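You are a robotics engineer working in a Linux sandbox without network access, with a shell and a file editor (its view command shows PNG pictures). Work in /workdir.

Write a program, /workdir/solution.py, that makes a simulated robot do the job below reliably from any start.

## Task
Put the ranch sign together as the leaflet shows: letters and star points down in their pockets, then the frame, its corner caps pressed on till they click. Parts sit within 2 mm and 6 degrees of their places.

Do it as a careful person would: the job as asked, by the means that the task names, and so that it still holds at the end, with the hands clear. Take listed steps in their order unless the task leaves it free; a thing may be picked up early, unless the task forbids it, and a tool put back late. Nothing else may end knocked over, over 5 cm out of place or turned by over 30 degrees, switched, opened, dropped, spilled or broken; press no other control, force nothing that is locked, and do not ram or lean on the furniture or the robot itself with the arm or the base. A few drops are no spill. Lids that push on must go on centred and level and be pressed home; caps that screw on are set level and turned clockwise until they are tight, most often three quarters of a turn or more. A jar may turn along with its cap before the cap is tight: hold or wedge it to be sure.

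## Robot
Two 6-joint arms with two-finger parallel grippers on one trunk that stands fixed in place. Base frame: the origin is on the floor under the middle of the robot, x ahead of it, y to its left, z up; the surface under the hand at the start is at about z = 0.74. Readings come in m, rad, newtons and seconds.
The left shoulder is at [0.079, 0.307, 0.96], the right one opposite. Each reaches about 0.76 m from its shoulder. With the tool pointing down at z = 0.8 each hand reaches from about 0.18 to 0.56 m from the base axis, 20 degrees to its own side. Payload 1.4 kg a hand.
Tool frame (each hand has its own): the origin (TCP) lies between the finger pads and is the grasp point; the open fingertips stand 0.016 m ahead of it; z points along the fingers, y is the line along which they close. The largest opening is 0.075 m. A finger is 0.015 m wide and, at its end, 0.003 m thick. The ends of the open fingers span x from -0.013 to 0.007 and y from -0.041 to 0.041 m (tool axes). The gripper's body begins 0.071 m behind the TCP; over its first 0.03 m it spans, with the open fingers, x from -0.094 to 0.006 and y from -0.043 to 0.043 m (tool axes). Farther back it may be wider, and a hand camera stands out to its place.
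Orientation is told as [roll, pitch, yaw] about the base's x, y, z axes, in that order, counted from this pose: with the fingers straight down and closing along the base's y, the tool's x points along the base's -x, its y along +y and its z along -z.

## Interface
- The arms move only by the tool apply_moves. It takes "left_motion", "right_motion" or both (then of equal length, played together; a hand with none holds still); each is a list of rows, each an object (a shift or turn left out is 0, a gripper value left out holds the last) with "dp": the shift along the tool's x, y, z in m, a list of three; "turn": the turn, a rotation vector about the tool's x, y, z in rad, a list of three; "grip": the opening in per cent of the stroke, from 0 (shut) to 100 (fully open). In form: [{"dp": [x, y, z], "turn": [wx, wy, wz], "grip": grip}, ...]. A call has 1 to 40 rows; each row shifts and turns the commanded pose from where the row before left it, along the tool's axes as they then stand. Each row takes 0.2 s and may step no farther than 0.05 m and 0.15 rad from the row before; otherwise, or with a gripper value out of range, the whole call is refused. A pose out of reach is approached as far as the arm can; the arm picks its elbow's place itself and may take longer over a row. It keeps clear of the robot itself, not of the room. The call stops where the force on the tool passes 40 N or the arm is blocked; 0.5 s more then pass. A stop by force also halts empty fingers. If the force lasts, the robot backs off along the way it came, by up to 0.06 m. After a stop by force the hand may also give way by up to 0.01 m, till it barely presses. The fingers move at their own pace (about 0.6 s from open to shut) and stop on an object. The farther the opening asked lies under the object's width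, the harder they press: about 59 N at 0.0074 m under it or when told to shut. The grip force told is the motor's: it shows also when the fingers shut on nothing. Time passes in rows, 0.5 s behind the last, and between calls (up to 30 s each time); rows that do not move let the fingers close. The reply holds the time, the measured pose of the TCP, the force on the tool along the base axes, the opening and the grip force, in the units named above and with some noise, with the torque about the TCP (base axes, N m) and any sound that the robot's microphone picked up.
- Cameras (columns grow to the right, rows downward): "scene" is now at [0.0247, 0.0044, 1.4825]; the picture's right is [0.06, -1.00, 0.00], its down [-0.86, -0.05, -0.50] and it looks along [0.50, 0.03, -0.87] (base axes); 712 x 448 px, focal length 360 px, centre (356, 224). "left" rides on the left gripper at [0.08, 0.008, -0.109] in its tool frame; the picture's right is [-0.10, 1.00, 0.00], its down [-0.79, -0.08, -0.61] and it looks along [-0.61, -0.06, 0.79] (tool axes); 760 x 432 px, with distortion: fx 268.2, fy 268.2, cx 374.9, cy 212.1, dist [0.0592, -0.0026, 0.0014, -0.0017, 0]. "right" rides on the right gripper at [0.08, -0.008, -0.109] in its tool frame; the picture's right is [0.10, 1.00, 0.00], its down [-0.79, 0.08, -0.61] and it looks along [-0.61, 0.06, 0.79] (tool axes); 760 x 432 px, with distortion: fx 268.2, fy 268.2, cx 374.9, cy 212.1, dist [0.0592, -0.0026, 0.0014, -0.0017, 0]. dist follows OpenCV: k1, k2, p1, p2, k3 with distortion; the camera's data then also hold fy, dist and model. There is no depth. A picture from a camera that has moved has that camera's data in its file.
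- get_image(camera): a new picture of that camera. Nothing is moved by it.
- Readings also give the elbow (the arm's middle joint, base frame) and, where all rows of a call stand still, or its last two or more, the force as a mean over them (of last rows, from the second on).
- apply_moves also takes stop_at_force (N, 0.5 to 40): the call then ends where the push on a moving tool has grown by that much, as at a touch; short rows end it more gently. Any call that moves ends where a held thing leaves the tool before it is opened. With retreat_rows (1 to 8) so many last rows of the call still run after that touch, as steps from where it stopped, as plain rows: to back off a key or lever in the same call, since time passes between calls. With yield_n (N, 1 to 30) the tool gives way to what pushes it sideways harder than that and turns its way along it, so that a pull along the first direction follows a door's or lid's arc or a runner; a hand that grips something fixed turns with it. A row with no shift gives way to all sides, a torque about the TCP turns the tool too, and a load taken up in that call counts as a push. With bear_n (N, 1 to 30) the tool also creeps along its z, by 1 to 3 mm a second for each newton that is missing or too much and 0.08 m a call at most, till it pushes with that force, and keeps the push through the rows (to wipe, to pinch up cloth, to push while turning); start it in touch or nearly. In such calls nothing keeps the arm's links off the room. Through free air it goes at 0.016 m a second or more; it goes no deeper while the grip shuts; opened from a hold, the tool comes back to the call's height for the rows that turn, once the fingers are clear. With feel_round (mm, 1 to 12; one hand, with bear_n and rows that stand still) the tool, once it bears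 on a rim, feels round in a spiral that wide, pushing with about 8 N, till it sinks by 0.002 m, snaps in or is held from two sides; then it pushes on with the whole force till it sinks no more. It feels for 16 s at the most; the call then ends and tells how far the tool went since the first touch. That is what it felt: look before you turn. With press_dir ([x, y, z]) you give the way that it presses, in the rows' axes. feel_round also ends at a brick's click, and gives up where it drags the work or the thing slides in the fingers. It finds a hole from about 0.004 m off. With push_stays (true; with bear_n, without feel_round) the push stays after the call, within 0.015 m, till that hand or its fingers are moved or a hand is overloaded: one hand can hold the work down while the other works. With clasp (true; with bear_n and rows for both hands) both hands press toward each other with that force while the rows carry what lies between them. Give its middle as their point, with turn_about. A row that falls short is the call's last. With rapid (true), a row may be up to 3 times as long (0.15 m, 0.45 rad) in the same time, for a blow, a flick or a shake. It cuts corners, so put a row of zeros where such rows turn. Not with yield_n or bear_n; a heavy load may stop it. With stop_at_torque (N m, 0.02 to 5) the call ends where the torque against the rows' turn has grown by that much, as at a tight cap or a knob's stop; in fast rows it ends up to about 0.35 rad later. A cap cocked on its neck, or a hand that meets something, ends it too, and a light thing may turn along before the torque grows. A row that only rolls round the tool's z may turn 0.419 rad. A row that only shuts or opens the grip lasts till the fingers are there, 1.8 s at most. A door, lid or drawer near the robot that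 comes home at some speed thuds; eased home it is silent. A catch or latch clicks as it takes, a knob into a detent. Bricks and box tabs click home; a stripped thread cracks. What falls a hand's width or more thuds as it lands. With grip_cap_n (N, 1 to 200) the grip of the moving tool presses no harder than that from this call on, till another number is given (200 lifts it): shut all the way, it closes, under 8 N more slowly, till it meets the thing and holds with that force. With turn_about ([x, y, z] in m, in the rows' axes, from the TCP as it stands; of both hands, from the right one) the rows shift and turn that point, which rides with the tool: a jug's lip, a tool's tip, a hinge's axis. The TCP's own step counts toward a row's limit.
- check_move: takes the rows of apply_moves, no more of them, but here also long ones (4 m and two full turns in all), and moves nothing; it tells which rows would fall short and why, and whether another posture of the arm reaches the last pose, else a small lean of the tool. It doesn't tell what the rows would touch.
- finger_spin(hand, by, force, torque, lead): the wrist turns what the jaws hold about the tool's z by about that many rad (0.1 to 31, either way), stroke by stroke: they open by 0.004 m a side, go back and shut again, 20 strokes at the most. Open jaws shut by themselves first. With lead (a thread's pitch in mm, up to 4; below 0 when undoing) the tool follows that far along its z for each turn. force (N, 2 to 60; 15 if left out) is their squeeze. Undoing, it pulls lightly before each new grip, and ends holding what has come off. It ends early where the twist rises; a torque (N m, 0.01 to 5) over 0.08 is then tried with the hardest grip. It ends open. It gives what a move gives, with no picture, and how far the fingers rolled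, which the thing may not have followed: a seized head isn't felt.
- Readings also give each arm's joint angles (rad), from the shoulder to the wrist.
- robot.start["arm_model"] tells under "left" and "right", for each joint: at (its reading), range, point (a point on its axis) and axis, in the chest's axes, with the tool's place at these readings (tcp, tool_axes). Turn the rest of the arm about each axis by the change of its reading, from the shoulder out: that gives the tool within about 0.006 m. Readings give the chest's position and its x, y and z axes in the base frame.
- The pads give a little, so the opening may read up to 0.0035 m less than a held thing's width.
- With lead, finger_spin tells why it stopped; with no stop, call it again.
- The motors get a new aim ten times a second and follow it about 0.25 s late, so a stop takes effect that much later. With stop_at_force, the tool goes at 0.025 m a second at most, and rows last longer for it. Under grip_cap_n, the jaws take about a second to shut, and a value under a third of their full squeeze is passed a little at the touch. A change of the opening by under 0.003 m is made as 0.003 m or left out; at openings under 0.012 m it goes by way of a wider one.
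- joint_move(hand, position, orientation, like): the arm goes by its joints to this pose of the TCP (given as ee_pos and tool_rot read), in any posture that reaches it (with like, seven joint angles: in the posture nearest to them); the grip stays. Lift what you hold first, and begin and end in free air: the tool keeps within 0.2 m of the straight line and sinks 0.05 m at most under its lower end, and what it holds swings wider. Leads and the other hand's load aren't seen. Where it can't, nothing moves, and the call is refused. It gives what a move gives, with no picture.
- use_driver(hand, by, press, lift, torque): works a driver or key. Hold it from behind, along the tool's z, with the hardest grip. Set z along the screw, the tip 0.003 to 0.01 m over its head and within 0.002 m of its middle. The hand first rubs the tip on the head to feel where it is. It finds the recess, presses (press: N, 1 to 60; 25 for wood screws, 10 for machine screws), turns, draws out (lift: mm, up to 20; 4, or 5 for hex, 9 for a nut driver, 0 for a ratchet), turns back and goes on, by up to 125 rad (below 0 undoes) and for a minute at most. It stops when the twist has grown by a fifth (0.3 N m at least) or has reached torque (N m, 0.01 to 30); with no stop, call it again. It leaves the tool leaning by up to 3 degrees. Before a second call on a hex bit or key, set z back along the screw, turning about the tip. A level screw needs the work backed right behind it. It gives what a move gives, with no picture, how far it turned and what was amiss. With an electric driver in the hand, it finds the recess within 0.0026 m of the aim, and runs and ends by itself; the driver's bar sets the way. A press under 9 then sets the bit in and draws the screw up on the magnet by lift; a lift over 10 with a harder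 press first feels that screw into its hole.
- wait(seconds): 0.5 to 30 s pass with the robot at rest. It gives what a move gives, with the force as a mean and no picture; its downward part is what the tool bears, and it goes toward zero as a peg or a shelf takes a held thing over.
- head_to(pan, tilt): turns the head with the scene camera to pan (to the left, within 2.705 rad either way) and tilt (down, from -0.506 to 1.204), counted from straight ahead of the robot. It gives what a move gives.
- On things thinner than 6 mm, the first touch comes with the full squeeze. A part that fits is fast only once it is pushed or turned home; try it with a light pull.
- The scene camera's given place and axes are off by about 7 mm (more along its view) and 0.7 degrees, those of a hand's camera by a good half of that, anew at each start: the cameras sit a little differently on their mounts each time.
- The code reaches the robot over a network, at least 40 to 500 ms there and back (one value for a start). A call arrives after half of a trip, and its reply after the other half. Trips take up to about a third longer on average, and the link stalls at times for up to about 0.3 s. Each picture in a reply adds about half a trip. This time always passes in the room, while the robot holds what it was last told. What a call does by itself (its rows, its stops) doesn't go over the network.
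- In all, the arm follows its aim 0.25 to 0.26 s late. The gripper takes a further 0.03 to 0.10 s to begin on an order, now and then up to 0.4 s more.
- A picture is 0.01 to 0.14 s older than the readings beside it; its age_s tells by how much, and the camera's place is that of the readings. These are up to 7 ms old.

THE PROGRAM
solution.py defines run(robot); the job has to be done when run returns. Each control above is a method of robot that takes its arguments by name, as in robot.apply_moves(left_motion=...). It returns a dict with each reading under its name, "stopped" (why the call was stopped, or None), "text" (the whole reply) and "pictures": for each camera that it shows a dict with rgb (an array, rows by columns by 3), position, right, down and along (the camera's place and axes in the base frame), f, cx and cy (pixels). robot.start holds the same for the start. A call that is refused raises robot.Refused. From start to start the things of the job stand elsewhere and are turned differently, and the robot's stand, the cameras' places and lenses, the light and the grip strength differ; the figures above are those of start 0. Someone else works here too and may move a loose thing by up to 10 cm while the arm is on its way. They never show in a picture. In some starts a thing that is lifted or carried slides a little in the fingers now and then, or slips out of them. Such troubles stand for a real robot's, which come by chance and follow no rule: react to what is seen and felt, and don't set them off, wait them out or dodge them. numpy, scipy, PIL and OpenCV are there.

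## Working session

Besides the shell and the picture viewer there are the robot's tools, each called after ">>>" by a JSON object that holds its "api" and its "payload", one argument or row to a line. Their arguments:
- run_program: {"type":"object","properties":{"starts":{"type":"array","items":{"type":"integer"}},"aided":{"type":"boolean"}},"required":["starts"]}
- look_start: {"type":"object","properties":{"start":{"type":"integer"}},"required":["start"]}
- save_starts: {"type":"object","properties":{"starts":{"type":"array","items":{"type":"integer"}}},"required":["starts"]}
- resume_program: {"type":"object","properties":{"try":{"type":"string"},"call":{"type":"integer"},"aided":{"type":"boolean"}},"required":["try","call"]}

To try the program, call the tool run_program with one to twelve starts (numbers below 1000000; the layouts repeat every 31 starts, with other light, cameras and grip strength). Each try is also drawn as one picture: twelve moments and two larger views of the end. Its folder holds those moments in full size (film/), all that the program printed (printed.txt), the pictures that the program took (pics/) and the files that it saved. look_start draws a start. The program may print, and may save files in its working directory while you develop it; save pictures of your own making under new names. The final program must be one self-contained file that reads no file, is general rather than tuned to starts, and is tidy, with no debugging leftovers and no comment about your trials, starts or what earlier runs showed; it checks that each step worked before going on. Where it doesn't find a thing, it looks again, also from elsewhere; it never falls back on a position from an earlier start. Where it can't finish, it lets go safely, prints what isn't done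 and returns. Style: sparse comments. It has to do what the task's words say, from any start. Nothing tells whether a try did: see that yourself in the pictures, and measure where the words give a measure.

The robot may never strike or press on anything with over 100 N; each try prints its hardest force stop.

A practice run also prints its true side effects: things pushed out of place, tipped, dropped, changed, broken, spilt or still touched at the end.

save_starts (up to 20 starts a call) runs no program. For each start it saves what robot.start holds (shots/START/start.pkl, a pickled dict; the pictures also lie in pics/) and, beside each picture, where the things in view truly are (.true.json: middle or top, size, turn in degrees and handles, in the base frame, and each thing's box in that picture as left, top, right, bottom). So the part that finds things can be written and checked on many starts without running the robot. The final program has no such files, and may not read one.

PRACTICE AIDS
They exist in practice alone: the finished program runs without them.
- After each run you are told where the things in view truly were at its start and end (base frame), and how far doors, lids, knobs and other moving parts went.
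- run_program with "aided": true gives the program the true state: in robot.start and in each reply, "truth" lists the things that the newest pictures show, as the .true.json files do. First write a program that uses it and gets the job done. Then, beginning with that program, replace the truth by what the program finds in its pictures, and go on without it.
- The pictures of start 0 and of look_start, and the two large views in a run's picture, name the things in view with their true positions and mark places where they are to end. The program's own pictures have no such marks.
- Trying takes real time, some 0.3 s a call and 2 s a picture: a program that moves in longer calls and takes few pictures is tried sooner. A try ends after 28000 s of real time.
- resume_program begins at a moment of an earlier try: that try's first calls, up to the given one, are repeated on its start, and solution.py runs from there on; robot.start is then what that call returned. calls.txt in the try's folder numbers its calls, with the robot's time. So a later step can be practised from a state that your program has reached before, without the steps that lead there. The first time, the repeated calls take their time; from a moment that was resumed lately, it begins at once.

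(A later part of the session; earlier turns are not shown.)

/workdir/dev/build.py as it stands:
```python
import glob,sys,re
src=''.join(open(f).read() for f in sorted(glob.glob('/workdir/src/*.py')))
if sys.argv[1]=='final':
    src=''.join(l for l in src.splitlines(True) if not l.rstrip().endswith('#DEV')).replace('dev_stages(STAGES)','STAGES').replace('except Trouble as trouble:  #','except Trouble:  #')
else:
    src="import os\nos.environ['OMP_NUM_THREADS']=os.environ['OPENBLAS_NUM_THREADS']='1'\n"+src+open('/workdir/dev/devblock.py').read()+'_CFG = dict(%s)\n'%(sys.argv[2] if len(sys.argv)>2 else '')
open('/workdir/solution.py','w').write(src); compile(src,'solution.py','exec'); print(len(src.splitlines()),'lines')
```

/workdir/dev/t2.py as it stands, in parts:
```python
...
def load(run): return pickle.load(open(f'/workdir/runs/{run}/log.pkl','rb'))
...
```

>>> {"api": "run_program", "payload": {
  "starts": [200,205,211,216,223,229]
}}

```text
start 200: the program ran to its end; ended at 885 s after 433 calls; force stops 0; side effects: none; picture: runs/034_start200/film.png
truly, at the start (base frame, m): wooden r letter middle [0.352, -0.394, 0.749], turned 78.0 degrees; wooden a letter middle [0.473, -0.35, 0.749], turned 127.0 degrees; wooden n letter middle [0.525, -0.46, 0.749], turned -158.0 degrees; wooden c letter middle [0.308, -0.194, 0.749], turned -146.0 degrees; wooden h letter middle [0.259, -0.365, 0.749], turned 50.0 degrees; star point middle [0.619, -0.381, 0.751], turned 128.0 degrees; star point middle [0.652, -0.265, 0.751], turned 5.0 degrees; star point middle [0.498, -0.272, 0.751], turned -24.0 degrees; star point middle [0.249, -0.073, 0.751], turned 162.0 degrees; star point middle [0.356, -0.297, 0.751], turned -57.0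 degrees; short frame rail middle [0.425, 0.274, 0.748], turned -8.0 degrees; long frame rail middle [0.439, 0.391, 0.748], turned 0.0 degrees; short frame rail middle [0.44, 0.338, 0.748], turned -4.0 degrees; long frame rail middle [0.436, 0.542, 0.748], turned -4.0 degrees; corner cap middle [0.438, -0.219, 0.748], turned -18.0 degrees; corner cap middle [0.564, -0.208, 0.748], turned 106.0 degrees
truly, at the end (base frame, m): wooden r letter middle [0.381, 0.151, 0.762], turned -90.0 degrees; wooden a letter middle [0.381, 0.1, 0.762], turned -90.0 degrees; wooden n letter middle [0.381, 0.049, 0.762], turned -90.0 degrees; wooden c letter middle [0.381, -0.002, 0.762], turned -90.0 degrees; wooden h letter middle [0.381, -0.053, 0.762], turned 90.0 degrees; star point middle [0.474, 0.076, 0.764], turned -18.0 degrees; star point middle [0.442, 0.066, 0.764], turned 54.0 degrees; star point middle [0.474, 0.022, 0.764], turned -161.0 degrees; star point middle [0.442, 0.032, 0.764], turned 126.0 degrees; star point middle [0.494, 0.049, 0.764], turned -90.0 degrees; short frame rail middle [0.435, 0.198, 0.766], turned 0.0 degrees; long frame rail middle [0.332, 0.049, 0.766], turned -90.0 degrees; short frame rail middle [0.435, -0.1, 0.766], turned 0.0 degrees; long frame rail middle [0.538, 0.049, 0.766], turned -90.0 degrees; corner cap middle [0.332, -0.1, 0.783], turned -88.0 degrees; corner cap middle [0.538, -0.1, 0.783], turned -103.0 degrees

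start 205: the program ran to its end; ended at 1069 s after 470 calls; force stops 0; side effects: none; picture: runs/034_start205/film.png
truly, at the start (base frame, m): wooden r letter middle [0.59, -0.415, 0.749], turned 103.0 degrees; wooden a letter middle [0.32, 0.049, 0.749], turned -20.0 degrees; wooden n letter middle [0.702, -0.354, 0.749], turned -173.0 degrees; wooden c letter middle [0.36, -0.239, 0.749], turned 168.0 degrees; wooden h letter middle [0.363, -0.323, 0.749], turned 145.0 degrees; star point middle [0.367, -0.422, 0.751], turned 29.0 degrees; star point middle [0.468, -0.246, 0.751], turned 94.0 degrees; star point middle [0.487, -0.526, 0.751], turned -82.0 degrees; star point middle [0.784, -0.192, 0.751], turned 7.0 degrees; star point middle [0.664, -0.483, 0.751], turned -84.0 degrees; short frame rail middle [0.422, 0.257, 0.748], turned -12.0 degrees; long frame rail middle [0.527, 0.361, 0.748], turned 0.0 degrees; short frame rail middle [0.6, 0.48, 0.748], turned -175.0 degrees; long frame rail middle [0.451, 0.409, 0.748], turned -1.0 degrees; corner cap middle [0.551, -0.234, 0.748], turned -173.0 degrees; corner cap middle [0.744, -0.286, 0.748], turned 175.0 degrees
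truly, at the end (base frame, m): wooden r letter middle [0.431, 0.102, 0.762], turned -90.0 degrees; wooden a letter middle [0.432, 0.052, 0.762], turned -90.0 degrees; wooden n letter middle [0.432, 0.0, 0.762], turned -90.0 degrees; wooden c letter middle [0.431, -0.05, 0.762], turned -90.0 degrees; wooden h letter middle [0.432, -0.102, 0.762], turned 91.0 degrees; star point middle [0.492, 0.018, 0.764], turned 54.0 degrees; star point middle [0.492, -0.017, 0.764], turned 125.0 degrees; star point middle [0.545, 0.0, 0.764], turned -90.0 degrees; star point middle [0.524, 0.028, 0.764], turned -18.0 degrees; star point middle [0.524, -0.027, 0.764], turned -162.0 degrees; short frame rail middle [0.485, 0.15, 0.766], turned 0.0 degrees; long frame rail middle [0.383, 0.001, 0.766], turned -90.0 degrees; short frame rail middle [0.486, -0.149, 0.766], turned 0.0 degrees; long frame rail middle [0.589, 0.0, 0.766], turned -90.0 degrees; corner cap middle [0.383, -0.149, 0.783], turned 117.0 degrees; corner cap middle [0.588, 0.15, 0.783], turned 5.0 degrees

start 211: the program ran to its end; ended at 825 s after 393 calls; force stops 0; side effects: none; picture: runs/034_start211/film.png
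truly, at the start (base frame, m): wooden r letter middle [0.484, -0.343, 0.749], turned -73.0 degrees; wooden a letter middle [0.689, -0.205, 0.749], turned -137.0 degrees; wooden n letter middle [0.248, 0.08, 0.749], turned -161.0 degrees; wooden c letter middle [0.357, -0.118, 0.749], turned -33.0 degrees; wooden h letter middle [0.312, -0.269, 0.749], turned 121.0 degrees; star point middle [0.474, -0.089, 0.751], turned -57.0 degrees; star point middle [0.524, -0.172, 0.751], turned -65.0 degrees; star point middle [0.351, -0.382, 0.751], turned -30.0 degrees; star point middle [0.694, -0.343, 0.751], turned 90.0 degrees; star point middle [0.416, -0.221, 0.751], turned 36.0 degrees; short frame rail middle [0.478, 0.408, 0.748], turned 173.0 degrees; long frame rail middle [0.417, 0.492, 0.748], turned -7.0 degrees; short frame rail middle [0.422, 0.666, 0.748], turned -24.0 degrees; long frame rail middle [0.508, 0.555, 0.748], turned 1.0 degrees; corner cap middle [0.588, 0.204, 0.748], turned -62.0 degrees; corner cap middle [0.23, -0.103, 0.748], turned 23.0 degrees
truly, at the end (base frame, m): wooden r letter middle [0.381, 0.252, 0.762], turned -89.0 degrees; wooden a letter middle [0.381, 0.201, 0.762], turned -90.0 degrees; wooden n letter middle [0.381, 0.15, 0.762], turned -89.0 degrees; wooden c letter middle [0.381, 0.099, 0.762], turned -89.0 degrees; wooden h letter middle [0.381, 0.047, 0.762], turned 90.0 degrees; star point middle [0.494, 0.15, 0.764], turned -89.0 degrees; star point middle [0.474, 0.123, 0.764], turned -161.0 degrees; star point middle [0.442, 0.167, 0.764], turned 55.0 degrees; star point middle [0.442, 0.133, 0.764], turned 126.0 degrees; star point middle [0.474, 0.178, 0.764], turned -17.0 degrees; short frame rail middle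 [0.436, 0.001, 0.766], turned -180.0 degrees; long frame rail middle [0.417, 0.492, 0.748], turned -7.0 degrees; short frame rail middle [0.424, 0.667, 0.751], turned -23.0 degrees; long frame rail middle [0.508, 0.555, 0.748], turned 1.0 degrees; corner cap middle [0.588, 0.204, 0.748], turned -62.0 degrees; corner cap middle [0.23, -0.103, 0.748], turned 23.0 degrees
Not done. Still to be placed: short rail x1, long rail x2, cap x4

start 216: the program ran to its end; ended at 1097 s after 528 calls; force stops 0; side effects: none; picture: runs/034_start216/film.png
truly, at the start (base frame, m): wooden r letter middle [0.398, -0.303, 0.749], turned 11.0 degrees; wooden a letter middle [0.425, -0.189, 0.749], turned 153.0 degrees; wooden n letter middle [0.398, -0.411, 0.749], turned -20.0 degrees; wooden c letter middle [0.291, -0.224, 0.749], turned -169.0 degrees; wooden h letter middle [0.69, -0.281, 0.749], turned -127.0 degrees; star point middle [0.487, -0.127, 0.751], turned 179.0 degrees; star point middle [0.601, -0.081, 0.751], turned -84.0 degrees; star point middle [0.304, -0.407, 0.751], turned -81.0 degrees; star point middle [0.275, -0.142, 0.751], turned 165.0 degrees; star point middle [0.361, -0.114, 0.751], turned -53.0 degrees; short frame rail middle [0.376, 0.332, 0.748], turned -12.0 degrees; long frame rail middle [0.399, 0.411, 0.748], turned 6.0 degrees; long frame rail middle [0.408, 0.493, 0.748], turned -6.0 degrees; corner cap middle [0.631, -0.177, 0.748], turned -33.0 degrees; corner cap middle [0.507, -0.258, 0.748], turned 109.0 degrees; corner cap middle [0.539, -0.362, 0.748], turned 131.0 degrees
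truly, at the end (base frame, m): wooden r letter middle [0.382, 0.202, 0.762], turned -90.0 degrees; wooden a letter middle [0.382, 0.151, 0.762], turned -90.0 degrees; wooden n letter middle [0.382, 0.1, 0.762], turned -90.0 degrees; wooden c letter middle [0.382, 0.049, 0.762], turned -90.0 degrees; wooden h letter middle [0.382, -0.002, 0.762], turned 90.0 degrees; star point middle [0.494, 0.1, 0.764], turned -90.0 degrees; star point middle [0.475, 0.072, 0.764], turned -162.0 degrees; star point middle [0.442, 0.117, 0.764], turned 53.0 degrees; star point middle [0.442, 0.083, 0.764], turned 126.0 degrees; star point middle [0.475, 0.128, 0.764], turned -18.0 degrees; short frame rail middle [0.436, 0.249, 0.766], turned 0.0 degrees; long frame rail middle [0.332, 0.1, 0.766], turned -90.0 degrees; short frame rail middle [0.436, -0.049, 0.766], turned 0.0 degrees; long frame rail middle [0.539, 0.1, 0.766], turned -90.0 degrees; corner cap middle [0.333, -0.049, 0.783], turned -94.0 degrees; corner cap middle [0.539, -0.049, 0.783], turned 139.0 degrees

start 223: the program ran to its end; ended at 843 s after 421 calls; force stops 0; side effects: none; picture: runs/034_start223/film.png
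truly, at the start (base frame, m): wooden r letter middle [0.764, -0.339, 0.749], turned 171.0 degrees; wooden n letter middle [0.357, -0.235, 0.749], turned 37.0 degrees; wooden c letter middle [0.317, -0.12, 0.749], turned 143.0 degrees; wooden h letter middle [0.563, -0.22, 0.749], turned 25.0 degrees; star point middle [0.439, -0.376, 0.751], turned 103.0 degrees; star point middle [0.572, -0.33, 0.751], turned 101.0 degrees; star point middle [0.579, -0.418, 0.751], turned -141.0 degrees; star point middle [0.296, -0.388, 0.751], turned -116.0 degrees; star point middle [0.401, -0.445, 0.751], turned 4.0 degrees; short frame rail middle [0.396, 0.239, 0.748], turned -174.0 degrees; long frame rail middle [0.474, 0.346, 0.748], turned 3.0 degrees; short frame rail middle [0.47, 0.293, 0.748], turned 1.0 degrees; long frame rail middle [0.531, 0.45, 0.748], turned -165.0 degrees; corner cap middle [0.642, -0.106, 0.748], turned -143.0 degrees; corner cap middle [0.696, -0.212, 0.748], turned -67.0 degrees; corner cap middle [0.404, -0.315, 0.748], turned -177.0 degrees
truly, at the end (base frame, m): wooden r letter middle [0.431, 0.101, 0.762], turned -90.0 degrees; wooden a letter middle [0.431, 0.05, 0.762], turned -89.0 degrees; wooden n letter middle [0.431, -0.001, 0.762], turned 90.0 degrees; wooden c letter middle [0.431, -0.052, 0.762], turned -90.0 degrees; wooden h letter middle [0.431, -0.103, 0.762], turned -90.0 degrees; star point middle [0.491, 0.016, 0.764], turned 54.0 degrees; star point middle [0.491, -0.018, 0.764], turned 127.0 degrees; star point middle [0.523, 0.026, 0.764], turned -18.0 degrees; star point middle [0.524, -0.029, 0.764], turned -162.0 degrees; star point middle [0.543, -0.001, 0.764], turned -90.0 degrees; short frame rail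 middle [0.485, 0.148, 0.766], turned -180.0 degrees; long frame rail middle [0.382, -0.001, 0.766], turned -90.0 degrees; short frame rail middle [0.485, -0.15, 0.766], turned -180.0 degrees; long frame rail middle [0.588, -0.001, 0.766], turned 90.0 degrees; corner cap middle [0.382, 0.148, 0.783], turned -138.0 degrees; corner cap middle [0.588, -0.15, 0.783], turned -119.0 degrees

start 229: the program ran to its end; ended at 954 s after 483 calls; force stops 0; side effects: none; picture: runs/034_start229/film.png
truly, at the start (base frame, m): wooden r letter middle [0.305, -0.273, 0.749], turned -92.0 degrees; wooden a letter middle [0.338, -0.484, 0.749], turned 158.0 degrees; wooden n letter middle [0.462, -0.192, 0.749], turned -87.0 degrees; wooden c letter middle [0.346, -0.188, 0.749], turned -102.0 degrees; wooden h letter middle [0.301, -0.35, 0.749], turned 72.0 degrees; star point middle [0.268, -0.185, 0.751], turned 10.0 degrees; star point middle [0.212, -0.16, 0.751], turned -117.0 degrees; star point middle [0.425, -0.295, 0.751], turned 27.0 degrees; star point middle [0.537, -0.143, 0.751], turned -5.0 degrees; star point middle [0.585, -0.398, 0.751], turned -2.0 degrees; short frame rail middle [0.231, 0.169, 0.748], turned -98.0 degrees; long frame rail middle [0.375, 0.393, 0.748], turned 1.0 degrees; short frame rail middle [0.478, 0.325, 0.748], turned 14.0 degrees; long frame rail middle [0.43, 0.461, 0.748], turned 6.0 degrees; corner cap middle [0.673, -0.258, 0.748], turned 166.0 degrees; corner cap middle [0.191, -0.278, 0.748], turned 161.0 degrees
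truly, at the end (base frame, m): wooden r letter middle [0.332, 0.151, 0.762], turned -90.0 degrees; wooden a letter middle [0.332, 0.1, 0.762], turned -90.0 degrees; wooden n letter middle [0.332, 0.049, 0.762], turned -90.0 degrees; wooden c letter middle [0.332, -0.001, 0.762], turned -90.0 degrees; wooden h letter middle [0.332, -0.053, 0.762], turned 91.0 degrees; star point middle [0.392, 0.032, 0.764], turned 126.0 degrees; star point middle [0.445, 0.049, 0.764], turned -90.0 degrees; star point middle [0.393, 0.066, 0.764], turned 54.0 degrees; star point middle [0.425, 0.022, 0.764], turned -161.0 degrees; star point middle [0.425, 0.077, 0.764], turned -19.0 degrees; short frame rail middle [0.386, -0.1, 0.766], turned 180.0 degrees; long frame rail middle [0.489, 0.049, 0.766], turned -90.0 degrees; short frame rail middle [0.386, 0.198, 0.766], turned 0.0 degrees; long frame rail middle [0.283, 0.05, 0.766], turned -90.0 degrees; corner cap middle [0.283, 0.198, 0.783], turned -114.0 degrees; corner cap middle [0.489, -0.1, 0.783], turned 70.0 degrees
```

View /workdir/runs/034_start211/film.png

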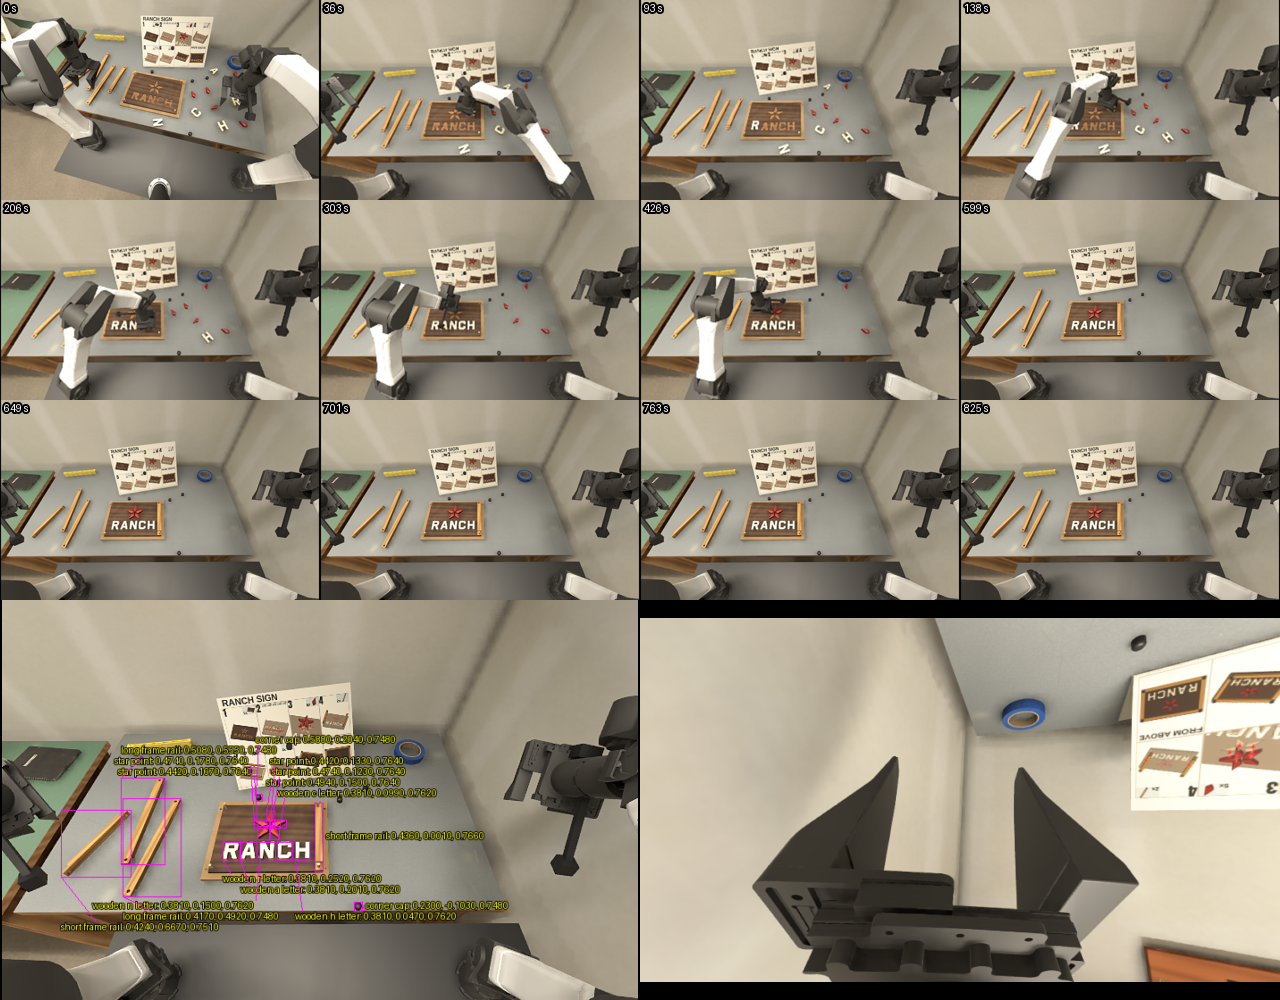

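```bash
cd /workdir/runs/034_start211; ls; ls pics | tail -50 | tr '\n' ' '; tail -130 calls.txt | cut -c1-170 | awk 'NR%1==0' | head -130; ls -d /workdir/runs/*start25 /workdir/runs/*start56 /workdir/runs/*start87 /workdir/runs/*start118 2>/dev/null
```

```text
calls.txt
film
film.png
pics
printed.txt
solution.py
375_scene.json 375_scene.png 377_left.json 377_left.png 379_left.json 379_left.png 382_scene.json 382_scene.png 384_left.json 384_left.png 386_left.json 386_left.png 389_scene.json 389_scene.png 391_left.json 391_left.png 393_left.json 393_left.png 396_scene.json 396_scene.png 398_left.json 398_left.png 400_left.json 400_left.png 403_scene.json 403_scene.png 405_left.json 405_left.png 407_left.json 407_left.png 410_scene.json 410_scene.png 412_left.json 412_left.png 414_left.json 414_left.png 417_scene.json 417_scene.png 419_left.json 419_left.png 421_left.json 421_left.png 423_left.json 423_left.png 431_scene.json 431_scene.png 433_left.json 433_left.png 435_left.json 435_left.png 264 530.2 s apply_moves
265 530.4 s get_image
266 535.5 s apply_moves
267 536.6 s head_to
268 537.0 s get_image
269 541.0 s apply_moves
270 541.2 s get_image
271 544.0 s apply_moves
272 544.1 s get_image
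273 546.5 s apply_moves
274 547.6 s apply_moves
275 549.4 s apply_moves
276 550.3 s apply_moves
277 554.5 s apply_moves
278 554.7 s get_image
279 557.1 s apply_moves
280 559.4 s apply_moves
281 562.9 s apply_moves
282 568.5 s apply_moves
283 575.2 s apply_moves
284 576.3 s apply_moves
285 577.4 s apply_moves
286 579.2 s apply_moves
287 579.4 s get_image
288 585.2 s apply_moves
289 585.4 s get_image
290 587.8 s apply_moves
291 588.0 s get_image
292 589.9 s apply_moves
293 592.1 s apply_moves
294 593.4 s apply_moves
295 597.6 s apply_moves
296 598.8 s head_to
297 599.0 s get_image
298 603.0 s apply_moves
299 603.2 s get_image
300 608.6 s apply_moves
301 608.7 s get_image
302 615.2 s apply_moves
303 616.3 s head_to
304 616.5 s get_image
305 620.9 s apply_moves
306 621.0 s get_image
307 625.4 s apply_moves
308 625.6 s get_image
309 630.8 s apply_moves
310 631.9 s head_to
311 632.0 s get_image
312 636.3 s apply_moves
313 636.5 s get_image
314 641.9 s apply_moves
315 642.0 s get_image
316 648.1 s apply_moves
317 649.2 s head_to
318 649.4 s get_image
319 653.5 s apply_moves
320 653.7 s get_image
321 659.0 s apply_moves
322 659.2 s get_image
323 665.7 s apply_moves
324 666.8 s head_to
325 667.0 s get_image
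326 671.4 s apply_moves
327 671.6 s get_image
328 676.0 s apply_moves
329 676.1 s get_image
330 681.4 s apply_moves
331 682.6 s head_to
332 682.8 s get_image
333 686.9 s apply_moves
334 687.0 s get_image
335 692.7 s apply_moves
336 692.8 s get_image
337 699.4 s apply_moves
338 700.5 s head_to
339 700.7 s get_image
340 705.1 s apply_moves
341 705.2 s get_image
342 709.8 s apply_moves
343 710.0 s get_image
344 715.1 s apply_moves
345 716.2 s head_to
346 716.4 s get_image
347 720.6 s apply_moves
348 720.7 s get_image
349 725.6 s apply_moves
350 725.7 s get_image
351 731.0 s apply_moves
352 732.1 s head_to
353 732.3 s get_image
354 736.4 s apply_moves
355 736.6 s get_image
356 741.2 s apply_moves
357 741.4 s get_image
358 746.7 s apply_moves
359 748.0 s head_to
360 748.1 s get_image
361 752.3 s apply_moves
362 752.5 s get_image
363 756.9 s apply_moves
364 757.0 s get_image
365 762.0 s apply_moves
366 763.2 s head_to
367 763.4 s get_image
368 767.5 s apply_moves
369 767.6 s get_image
370 773.2 s apply_moves
371 773.3 s get_image
372 779.8 s apply_moves
373 780.9 s head_to
374 781.1 s get_image
375 785.2 s apply_moves
376 785.4 s get_image
377 790.2 s apply_moves
378 790.4 s get_image
379 793.7 s apply_moves
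380 793.9 s get_image
381 796.3 s apply_moves
382 798.1 s apply_moves
383 799.2 s apply_moves
384 801.4 s apply_moves
385 802.5 s apply_moves
386 807.3 s apply_moves
387 808.5 s head_to
388 808.6 s get_image
389 812.8 s apply_moves
390 812.9 s get_image
391 818.3 s apply_moves
392 818.4 s get_image
393 824.6 s apply_moves
/workdir/runs/031_start56
```

```bash
cd /workdir/runs/034_start211; ls pics | grep png | tail -52 | tr '\n' ' '; python - <<'E'
import cv2,glob,numpy as np
f=sorted(glob.glob('pics/*.png'))
sel=[x for x in f if 'left' in x][-34:]
print(sel)
ims=[cv2.resize(cv2.imread(x),None,fx=.8,fy=.8) for x in sel[0:8]]
for im,x in zip(ims,sel): cv2.putText(im,x[5:8],(5,20),0,.7,(0,0,255),2)
cv2.imwrite('/workdir/view/a.png',np.vstack([np.hstack(ims[i:i+2]) for i in range(0,8,2)]))
E
```

```text
289_right.png 291_right.png 298_right.png 303_right.png 305_right.png 309_scene.png 311_left.png 313_left.png 319_left.png 329_left.png 331_left.png 333_left.png 340_scene.png 342_left.png 344_left.png 347_scene.png 349_left.png 351_left.png 354_scene.png 356_left.png 358_left.png 361_scene.png 363_left.png 365_left.png 368_scene.png 370_left.png 372_left.png 375_scene.png 377_left.png 379_left.png 382_scene.png 384_left.png 386_left.png 389_scene.png 391_left.png 393_left.png 396_scene.png 398_left.png 400_left.png 403_scene.png 405_left.png 407_left.png 410_scene.png 412_left.png 414_left.png 417_scene.png 419_left.png 421_left.png 423_left.png 431_scene.png 433_left.png 435_left.png ['pics/286_left.png', 'pics/311_left.png', 'pics/313_left.png', 'pics/319_left.png', 'pics/329_left.png', 'pics/331_left.png', 'pics/333_left.png', 'pics/342_left.png', 'pics/344_left.png', 'pics/349_left.png', 'pics/351_left.png', 'pics/356_left.png', 'pics/358_left.png', 'pics/363_left.png',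 'pics/365_left.png', 'pics/370_left.png', 'pics/372_left.png', 'pics/377_left.png', 'pics/379_left.png', 'pics/384_left.png', 'pics/386_left.png', 'pics/391_left.png', 'pics/393_left.png', 'pics/398_left.png', 'pics/400_left.png', 'pics/405_left.png', 'pics/407_left.png', 'pics/412_left.png', 'pics/414_left.png', 'pics/419_left.png', 'pics/421_left.png', 'pics/423_left.png', 'pics/433_left.png', 'pics/435_left.png']
```

View /workdir/view/a.png

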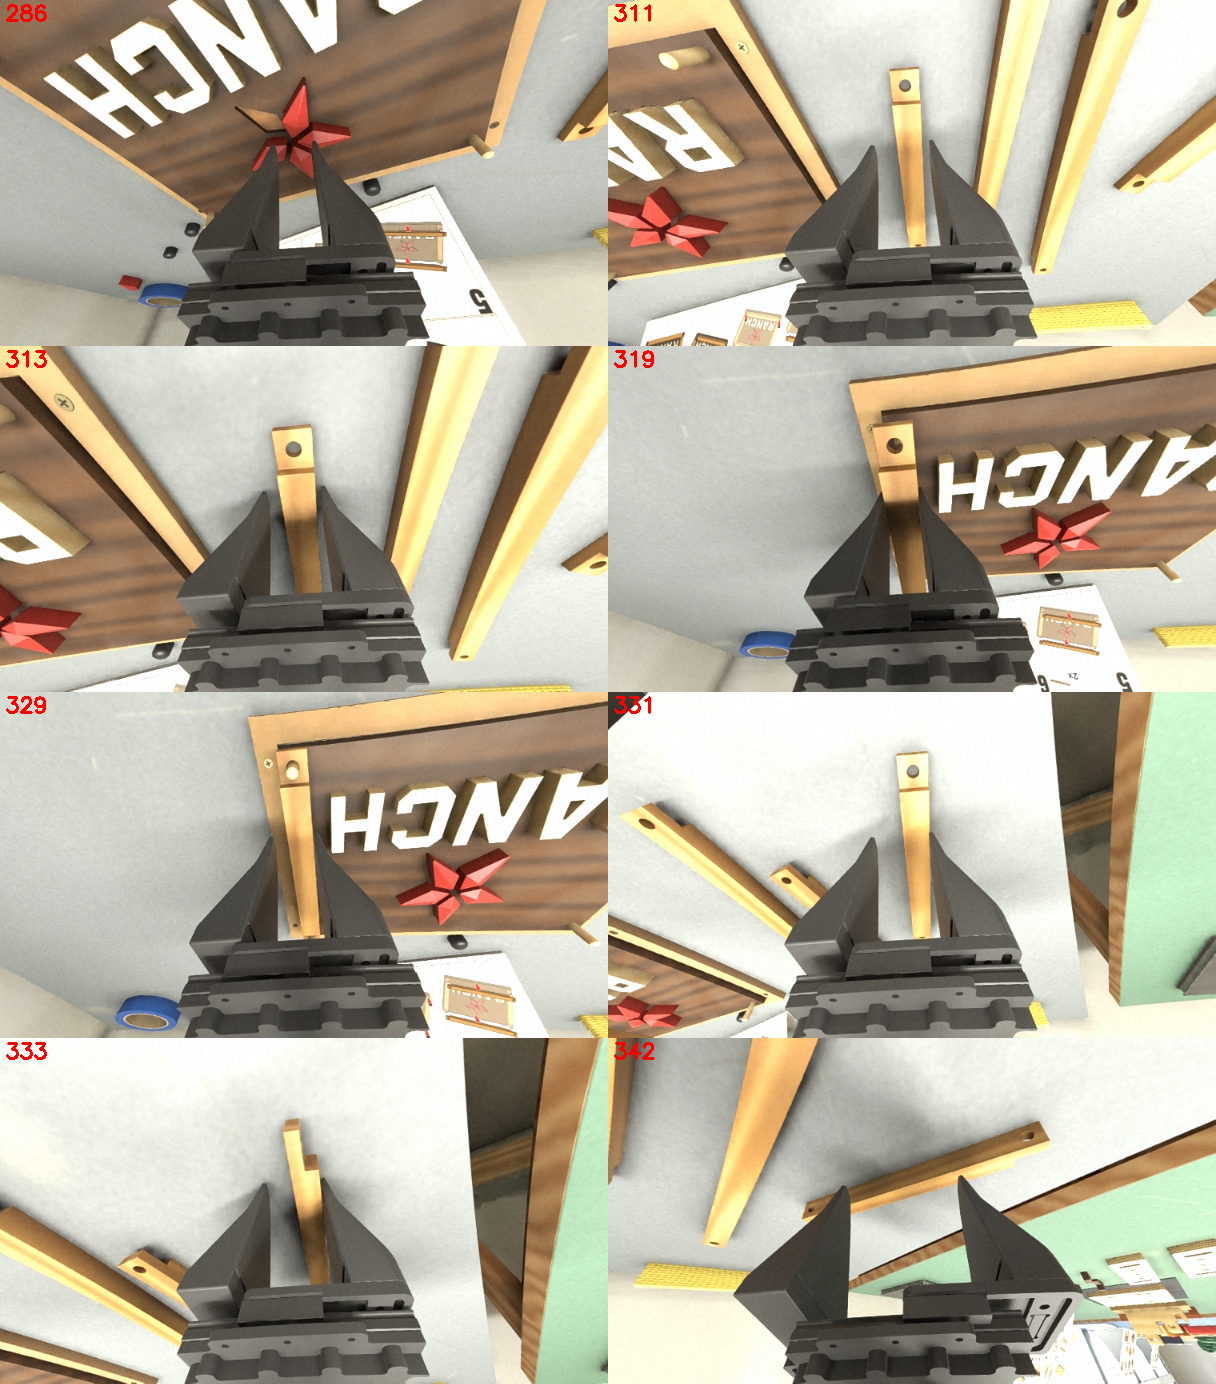

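```bash
cd /workdir; cp solution.py final_034.py; cd dev; python build.py dev; python - <<'E'
import json
for n in (329,331,333):
    d=json.load(open('/workdir/runs/034_start211/pics/%d_left.json'%n)); print(n,{k:d[k] for k in d if k in('position','right','down','along','age_s')})
E
cat rp.py | head -60
```

```text
2299 lines
329 {'position': [0.2813, 0.0034, 0.9307], 'right': [0.1219, 0.9895, -0.0776], 'down': [0.755, -0.0416, 0.6544], 'along': [0.6443, -0.1384, -0.7521], 'age_s': 0.015}
331 {'position': [0.2717, 0.7362, 0.9146], 'right': [0.491, 0.868, 0.0736], 'down': [0.6534, -0.4229, 0.6279], 'along': [0.5762, -0.2602, -0.7748], 'age_s': 0.015}
333 {'position': [0.2791, 0.7439, 0.8724], 'right': [0.5053, 0.859, 0.0827], 'down': [0.6556, -0.4445, 0.6105], 'along': [0.5611, -0.2543, -0.7877], 'age_s': 0.042}
from common import *
KN={k.name:k for k in KINDS}; KN.update(enumerate(KINDS+TUMBLED))
_c={}
def data(run):
    if run not in _c: _c[run]=pickle.load(open(f'/workdir/runs/{run}/log.pkl','rb'))
    return _c[run]
def pic(run,n):
    l=data(run)['log'][n-1]; (c,p),=l['reply']['pictures'].items(); p=dict(p)
    k=sum(l['name']=='get_image' for l in data(run)['log'][:n-1])
    f=sorted((f for f in glob.glob(f'/workdir/runs/{run}/pics/*.png') if '/000_' not in f),key=lambda f:int(f.split('/')[-1].split('_')[0]))[k]; assert f.endswith(c+'.png')
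    p['rgb']=cv2.imread(f)[...,::-1]; return p
class FA:
    at=Arm.at
def sight(run,n):
    s=[s for s in data(run)['sights'] if s['n']==n][0]
    b=Bench(s['board'])
    for name,T,place in s['parts']: p=Part(KN[name],T); p.place=place; b.parts.append(p)
    a=FA(); a.side=s['side']; a.sign=1 if a.side=='left' else -1; a.body=Body(a.sign); a.body.z,a.body.P,a.body.q,a.body.spot=s['z'].copy(),s['P'].copy(),s['q'],s['spot']
    a.width,a.grasp,a.taken=s['width'],s['grasp'],s['taken']; a.held=None if s['held'] is None else b.parts[s['held']]
    v=View(pic(run,n)); a.picture=lambda:v
    return Sight(b,a)
def show(S,scale=1,roi=None): return overlay(S.view,[r[:2] for r in S.expected(S.body.camera())],scale,roi)
if __name__=='__main__':
    t=[]; opt=dict(n=2,scale=.85,roi=None,board=True,hand=True,raw=False); opt.update(eval('dict(%s)'%(sys.argv[2] if len(sys.argv)>2 else '')))
    for run,idx in eval(sys.argv[1]):
        for n in idx:
            S=sight(run,n)
            if opt['board']: S.board()
            if opt['hand'] and S.arm.held: S.in_hand()
            if opt['raw']: t.append(label(overlay(S.view,[],opt['scale'],opt['roi']),f'{run} {n}'))
            t.append(label(show(S,opt['scale'],opt['roi']),f'{run} {n}'))
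    save('a',montage(t,opt['n']))
```

>>> {"api": "run_program", "payload": {
  "starts": [211,25],
  "aided": true
}}

```text
start 211: the program ran to its end; ended at 922 s after 450 calls; force stops 0; side effects: none; picture: runs/035_start211/film.png
truly, at the start (base frame, m): wooden r letter middle [0.484, -0.343, 0.749], turned -73.0 degrees; wooden a letter middle [0.689, -0.205, 0.749], turned -137.0 degrees; wooden n letter middle [0.248, 0.08, 0.749], turned -161.0 degrees; wooden c letter middle [0.357, -0.118, 0.749], turned -33.0 degrees; wooden h letter middle [0.312, -0.269, 0.749], turned 121.0 degrees; star point middle [0.474, -0.089, 0.751], turned -57.0 degrees; star point middle [0.524, -0.172, 0.751], turned -65.0 degrees; star point middle [0.351, -0.382, 0.751], turned -30.0 degrees; star point middle [0.694, -0.343, 0.751], turned 90.0 degrees; star point middle [0.416, -0.221, 0.751], turned 36.0 degrees; short frame rail middle [0.478, 0.408, 0.748], turned 173.0 degrees; long frame rail middle [0.417, 0.492, 0.748], turned -7.0 degrees; short frame rail middle [0.422, 0.666, 0.748], turned -24.0 degrees; long frame rail middle [0.508, 0.555, 0.748], turned 1.0 degrees; corner cap middle [0.588, 0.204, 0.748], turned -62.0 degrees; corner cap middle [0.23, -0.103, 0.748], turned 23.0 degrees
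truly, at the end (base frame, m): wooden r letter middle [0.381, 0.252, 0.762], turned -89.0 degrees; wooden a letter middle [0.381, 0.201, 0.762], turned -90.0 degrees; wooden n letter middle [0.382, 0.15, 0.762], turned -89.0 degrees; wooden c letter middle [0.381, 0.099, 0.762], turned -90.0 degrees; wooden h letter middle [0.381, 0.048, 0.762], turned 90.0 degrees; star point middle [0.494, 0.15, 0.764], turned -90.0 degrees; star point middle [0.474, 0.123, 0.764], turned -162.0 degrees; star point middle [0.442, 0.167, 0.764], turned 55.0 degrees; star point middle [0.442, 0.133, 0.764], turned 126.0 degrees; star point middle [0.474, 0.178, 0.764], turned -18.0 degrees; short frame rail middle [0.436, 0.001, 0.766], turned -180.0 degrees; long frame rail middle [0.539, 0.151, 0.766], turned -90.0 degrees; short frame rail middle [0.435, 0.299, 0.766], turned 0.0 degrees; long frame rail middle [0.332, 0.15, 0.766], turned -90.0 degrees; corner cap middle [0.332, 0.299, 0.783], turned -152.0 degrees; corner cap middle [0.538, 0.299, 0.783], turned -76.0 degrees

start 25: the program ran to its end; ended at 975 s after 493 calls; force stops 0; side effects: none; picture: runs/035_start25/film.png
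truly, at the start (base frame, m): wooden r letter middle [0.484, -0.343, 0.749], turned -73.0 degrees; wooden a letter middle [0.689, -0.205, 0.749], turned -137.0 degrees; wooden n letter middle [0.248, 0.08, 0.749], turned -161.0 degrees; wooden c letter middle [0.357, -0.118, 0.749], turned -33.0 degrees; wooden h letter middle [0.312, -0.269, 0.749], turned 121.0 degrees; star point middle [0.474, -0.089, 0.751], turned -57.0 degrees; star point middle [0.524, -0.172, 0.751], turned -65.0 degrees; star point middle [0.351, -0.382, 0.751], turned -30.0 degrees; star point middle [0.694, -0.343, 0.751], turned 90.0 degrees; star point middle [0.416, -0.221, 0.751], turned 36.0 degrees; short frame rail middle [0.478, 0.408, 0.748], turned 173.0 degrees; long frame rail middle [0.417, 0.492, 0.748], turned -7.0 degrees; short frame rail middle [0.422, 0.666, 0.748], turned -24.0 degrees; long frame rail middle [0.508, 0.555, 0.748], turned 1.0 degrees; corner cap middle [0.588, 0.204, 0.748], turned -62.0 degrees; corner cap middle [0.23, -0.103, 0.748], turned 23.0 degrees
truly, at the end (base frame, m): wooden r letter middle [0.381, 0.252, 0.762], turned -90.0 degrees; wooden a letter middle [0.381, 0.201, 0.762], turned -89.0 degrees; wooden n letter middle [0.381, 0.151, 0.762], turned -90.0 degrees; wooden c letter middle [0.381, 0.1, 0.762], turned -90.0 degrees; wooden h letter middle [0.381, 0.049, 0.762], turned 90.0 degrees; star point middle [0.493, 0.151, 0.764], turned -89.0 degrees; star point middle [0.473, 0.124, 0.764], turned -162.0 degrees; star point middle [0.441, 0.168, 0.764], turned 54.0 degrees; star point middle [0.441, 0.133, 0.764], turned 126.0 degrees; star point middle [0.473, 0.178, 0.764], turned -18.0 degrees; short frame rail middle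 [0.435, 0.001, 0.766], turned -180.0 degrees; long frame rail middle [0.538, 0.151, 0.766], turned -90.0 degrees; short frame rail middle [0.434, 0.3, 0.766], turned 0.0 degrees; long frame rail middle [0.331, 0.15, 0.766], turned -90.0 degrees; corner cap middle [0.331, 0.299, 0.783], turned -170.0 degrees; corner cap middle [0.537, 0.3, 0.783], turned -75.0 degrees
```

```bash
cd /workdir; grep -A3 "short rail left" runs/035_start211/out.txt | cut -c1-420; echo; grep -A3 "short rail left" runs/035_start25/out.txt | cut -c1-420; cat dev/common.py
```

```text
515 short rail left lean 0 to 0 #259 b0.78/807 d1.5 p0.96/386 [ 6. 2.5 -0.9] #261 p0.83/301 [ 0.1 0. -0.1] miss [-3.4 -1.9 -0.6] miss [0.4 0.6 0.6] w-0.2 w-0.8 
  try 0 #267 b0.72/1280 d1.0 h0.73 [ 0.4 -0.1 -0.4 0. -0.1 -0.5] (-5.6 1.8 0.4) S(3.8 2.5 -5.6) (2.0 1.3 -12.5) (1.5 0.7 -11.3) (1.3 -2.3 -21.8) end [ 1.3 -1.7 2.4 -0.4 0.2 0.3] HOME
#276 b0.71/1434 d2.4 s0.89/395 rise -0.0   LEFT True TRUTH z0.766 tilt 0
557 short rail left lean 0 to 1 #278 b0.82/457 d0.6 p0.94/387 [ 4.3 1.5 -1.9] #280 p0.68/254 [ 0.3 -0.2 -0.3] miss [ 0.3 0.5 -1.2] w-0.2 w-0.7 
  try 0 #285 b0.67/1212 d1.3 h0.66|0.67 [ 0.7 0.1 -2. -0.4 -0.4 0.2] (-5.9 -0.5 0.8) S(-1.7 0.0 0.9) (2.3 0.7 1.2) (0.9 0.1 -9.2) (-0.3 1.8 -8.6) (0.8 2.2 -19.5) end [0.8 2.6 4.7 0.1 0.2 0.2] HOME
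#295 b0.63/1327 d1.9 s0.77/472 rise -0.1   LEFT True TRUTH z0.766 tilt 0
#297 b0.73/1249 d2.0 s0.48/154 rise 1.0 inspected short rail 1 1

527 short rail left lean 0 to 0 #273 b0.79/831 d1.9 p0.99/529 [3.7 1. 0. ] #275 p0.69/386 [ 0.1 -0.1 0. ] miss [-1.1 -0.1 -0.6] w-0.3 w-0.6 
  try 0 (via 21 0 ) #280 b0.79/1423 d0.5 h0.78 [-0. 0.1 -1.8 -0. 1.8 -0.3] (-5.0 -1.0 1.6) S(3.8 2.1 -2.7) (1.8 1.2 -11.6) (0.9 1.1 -10.3) (0.2 -1.9 -21.7) end [ 0.2 -1.5 2.5 -0.8 0.2 0.2] HOME
#289 b0.78/1648 d1.9 s0.92/474 rise 0.5   LEFT True TRUTH z0.766 tilt 0
566 short rail left lean 0 to 1 #291 b0.84/587 d1.1 p0.99/491 [-0.4 2.7 1.5] #293 p0.63/241 [0.4 0. 0.1] miss [-3.1 -0.3 -1.1] miss [-0.7 -2.9 -2.1] miss [-2. -0.3 -3.1] miss [ 0.9 0.1 -0.1] w-0.3 w-0.6 
  try 0 #301 b0.75/1337 d1.5 h0.65|0.69 SLID [ 0.7 0.3 -2.1 0.2 -0.9 -0. ]  [-0. -0. -0. 0. 0. 0.] (-5.1 -0.9 1.2) S(1.4 0.7 -1.6) (0.6 0.9 -8.1) (-1.2 1.1 -10.5) (0.1 0.6 -22.1) end [ 0.1 1.1 1.8 -0.1 0.3 0.3] HOME
#310 b0.68/1405 d1.0 s0.79/282 rise 1.1   LEFT True TRUTH z0.766 tilt 0
#312 b0.73/1265 d2.1 s0.55/166 rise 0.7 inspected short rail 1 1
import os
os.environ['OMP_NUM_THREADS']=os.environ['OPENBLAS_NUM_THREADS']='1'
import glob,pickle,time,json,sys
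def note(*a,**k): pass
def keep_sight(s): pass
def keep_rest(*a): pass
def mmdeg(T): return (to_vec(T)/spread(1,1,1,1,1,1)).round(1)
for _f in sorted(glob.glob('/workdir/src/*.py')): exec(compile(open(_f).read(),_f,'exec'))
np.set_printoptions(suppress=True,precision=4,linewidth=200)
def save(n,im): cv2.imwrite('/workdir/view/'+n+'.png',np.ascontiguousarray(np.clip(im,0,255).astype('u1')[...,::-1]) if im.ndim==3 else im)
def pics(run):
    L=pickle.load(open(f'/workdir/runs/{run}/log.pkl','rb')); out={}
    for i,l in enumerate(L):
        if l['name']=='get_image':
            c=l['args']['camera']; p=dict(l['reply']['pictures'][c]); p.update(cam=c,tag=l.get('tag'),state=l['state'],cmd=l.get('cmd')); out[i]=p
    return out
def overlay(v,items,scale=2,roi=None,col=(0,255,255)):
    ids,_,_=v.paint(items)
    x0,y0,x1,y1=roi or (0,0,v.w,v.h)
    U,V=np.meshgrid((np.arange(int((x1-x0)*scale))+.5)/scale-.5+x0,(np.arange(int((y1-y0)*scale))+.5)/scale-.5+y0)
    im=v.read(np.stack([U,V],-1),v.rgb)
    k=ids[np.round((V+.5)*FINE-.5).astype(int).clip(0,ids.shape[0]-1),np.round((U+.5)*FINE-.5).astype(int).clip(0,ids.shape[1]-1)]
    e=(k!=np.roll(k,1,0))|(k!=np.roll(k,1,1)); e&=((np.arange(e.shape[0])[:,None]//2+np.arange(e.shape[1])//2)%2==0)
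    im[e]=col; return im
def montage(t,n):
    t=list(t)
    while len(t)%n: t.append(t[0]*0)
    return np.vstack([np.hstack(t[j:j+n]) for j in range(0,len(t),n)])
def label(im,s): return cv2.putText(np.ascontiguousarray(np.clip(im,0,255).astype('u1')),str(s),(4,16),0,.5,(255,255,0),1)
_COL=[(230,25,75),(60,180,75),(0,130,200),(245,130,48),(145,30,180),(70,200,200),(240,50,230),(128,128,0),(0,0,0),(128,0,0),(0,0,128),(128,128,128)]
def plot(sets,title='',xl=None,yl=None,size=(430,330),line=False):
    im=np.full((size[1],size[0],3),255,'u1'); X=np.concatenate([np.ravel(s[0]) for s in sets]); Y=np.concatenate([np.ravel(s[1]) for s in sets])
    xl=xl or (X.min(),X.max()+1e-9); yl=yl or (Y.min(),Y.max()+1e-9)
    f=lambda x,y:(int(30+(x-xl[0])/(xl[1]-xl[0])*(size[0]-40)),int(size[1]-18-(y-yl[0])/(yl[1]-yl[0])*(size[1]-38)))
    def ticks(a,b):
        st=10**np.floor(np.log10((b-a)/3)); st*=[k for k in (1,2,5,10) if (b-a)/(st*k)<9][0]; return np.arange(np.ceil(a/st),b/st+1e-9)*st
    for x in ticks(*xl): cv2.line(im,f(x,yl[0]),f(x,yl[1]),(220,220,220)); cv2.putText(im,'%g'%round(x,6),(f(x,0)[0]-8,size[1]-4),0,.35,(0,0,0))
    for y in ticks(*yl): cv2.line(im,f(xl[0],y),f(xl[1],y),(220,220,220)); cv2.putText(im,'%g'%round(y,6),(1,f(0,y)[1]+3),0,.35,(0,0,0))
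    for k,s in enumerate(sets):
        P=[f(x,y) for x,y in zip(s[0],s[1])]
        for p in P: cv2.circle(im,p,2,_COL[k%12],-1)
        if line: cv2.polylines(im,[np.array(P)],False,_COL[k%12])
    cv2.putText(im,title,(34,13),0,.45,(0,0,0)); return im
```

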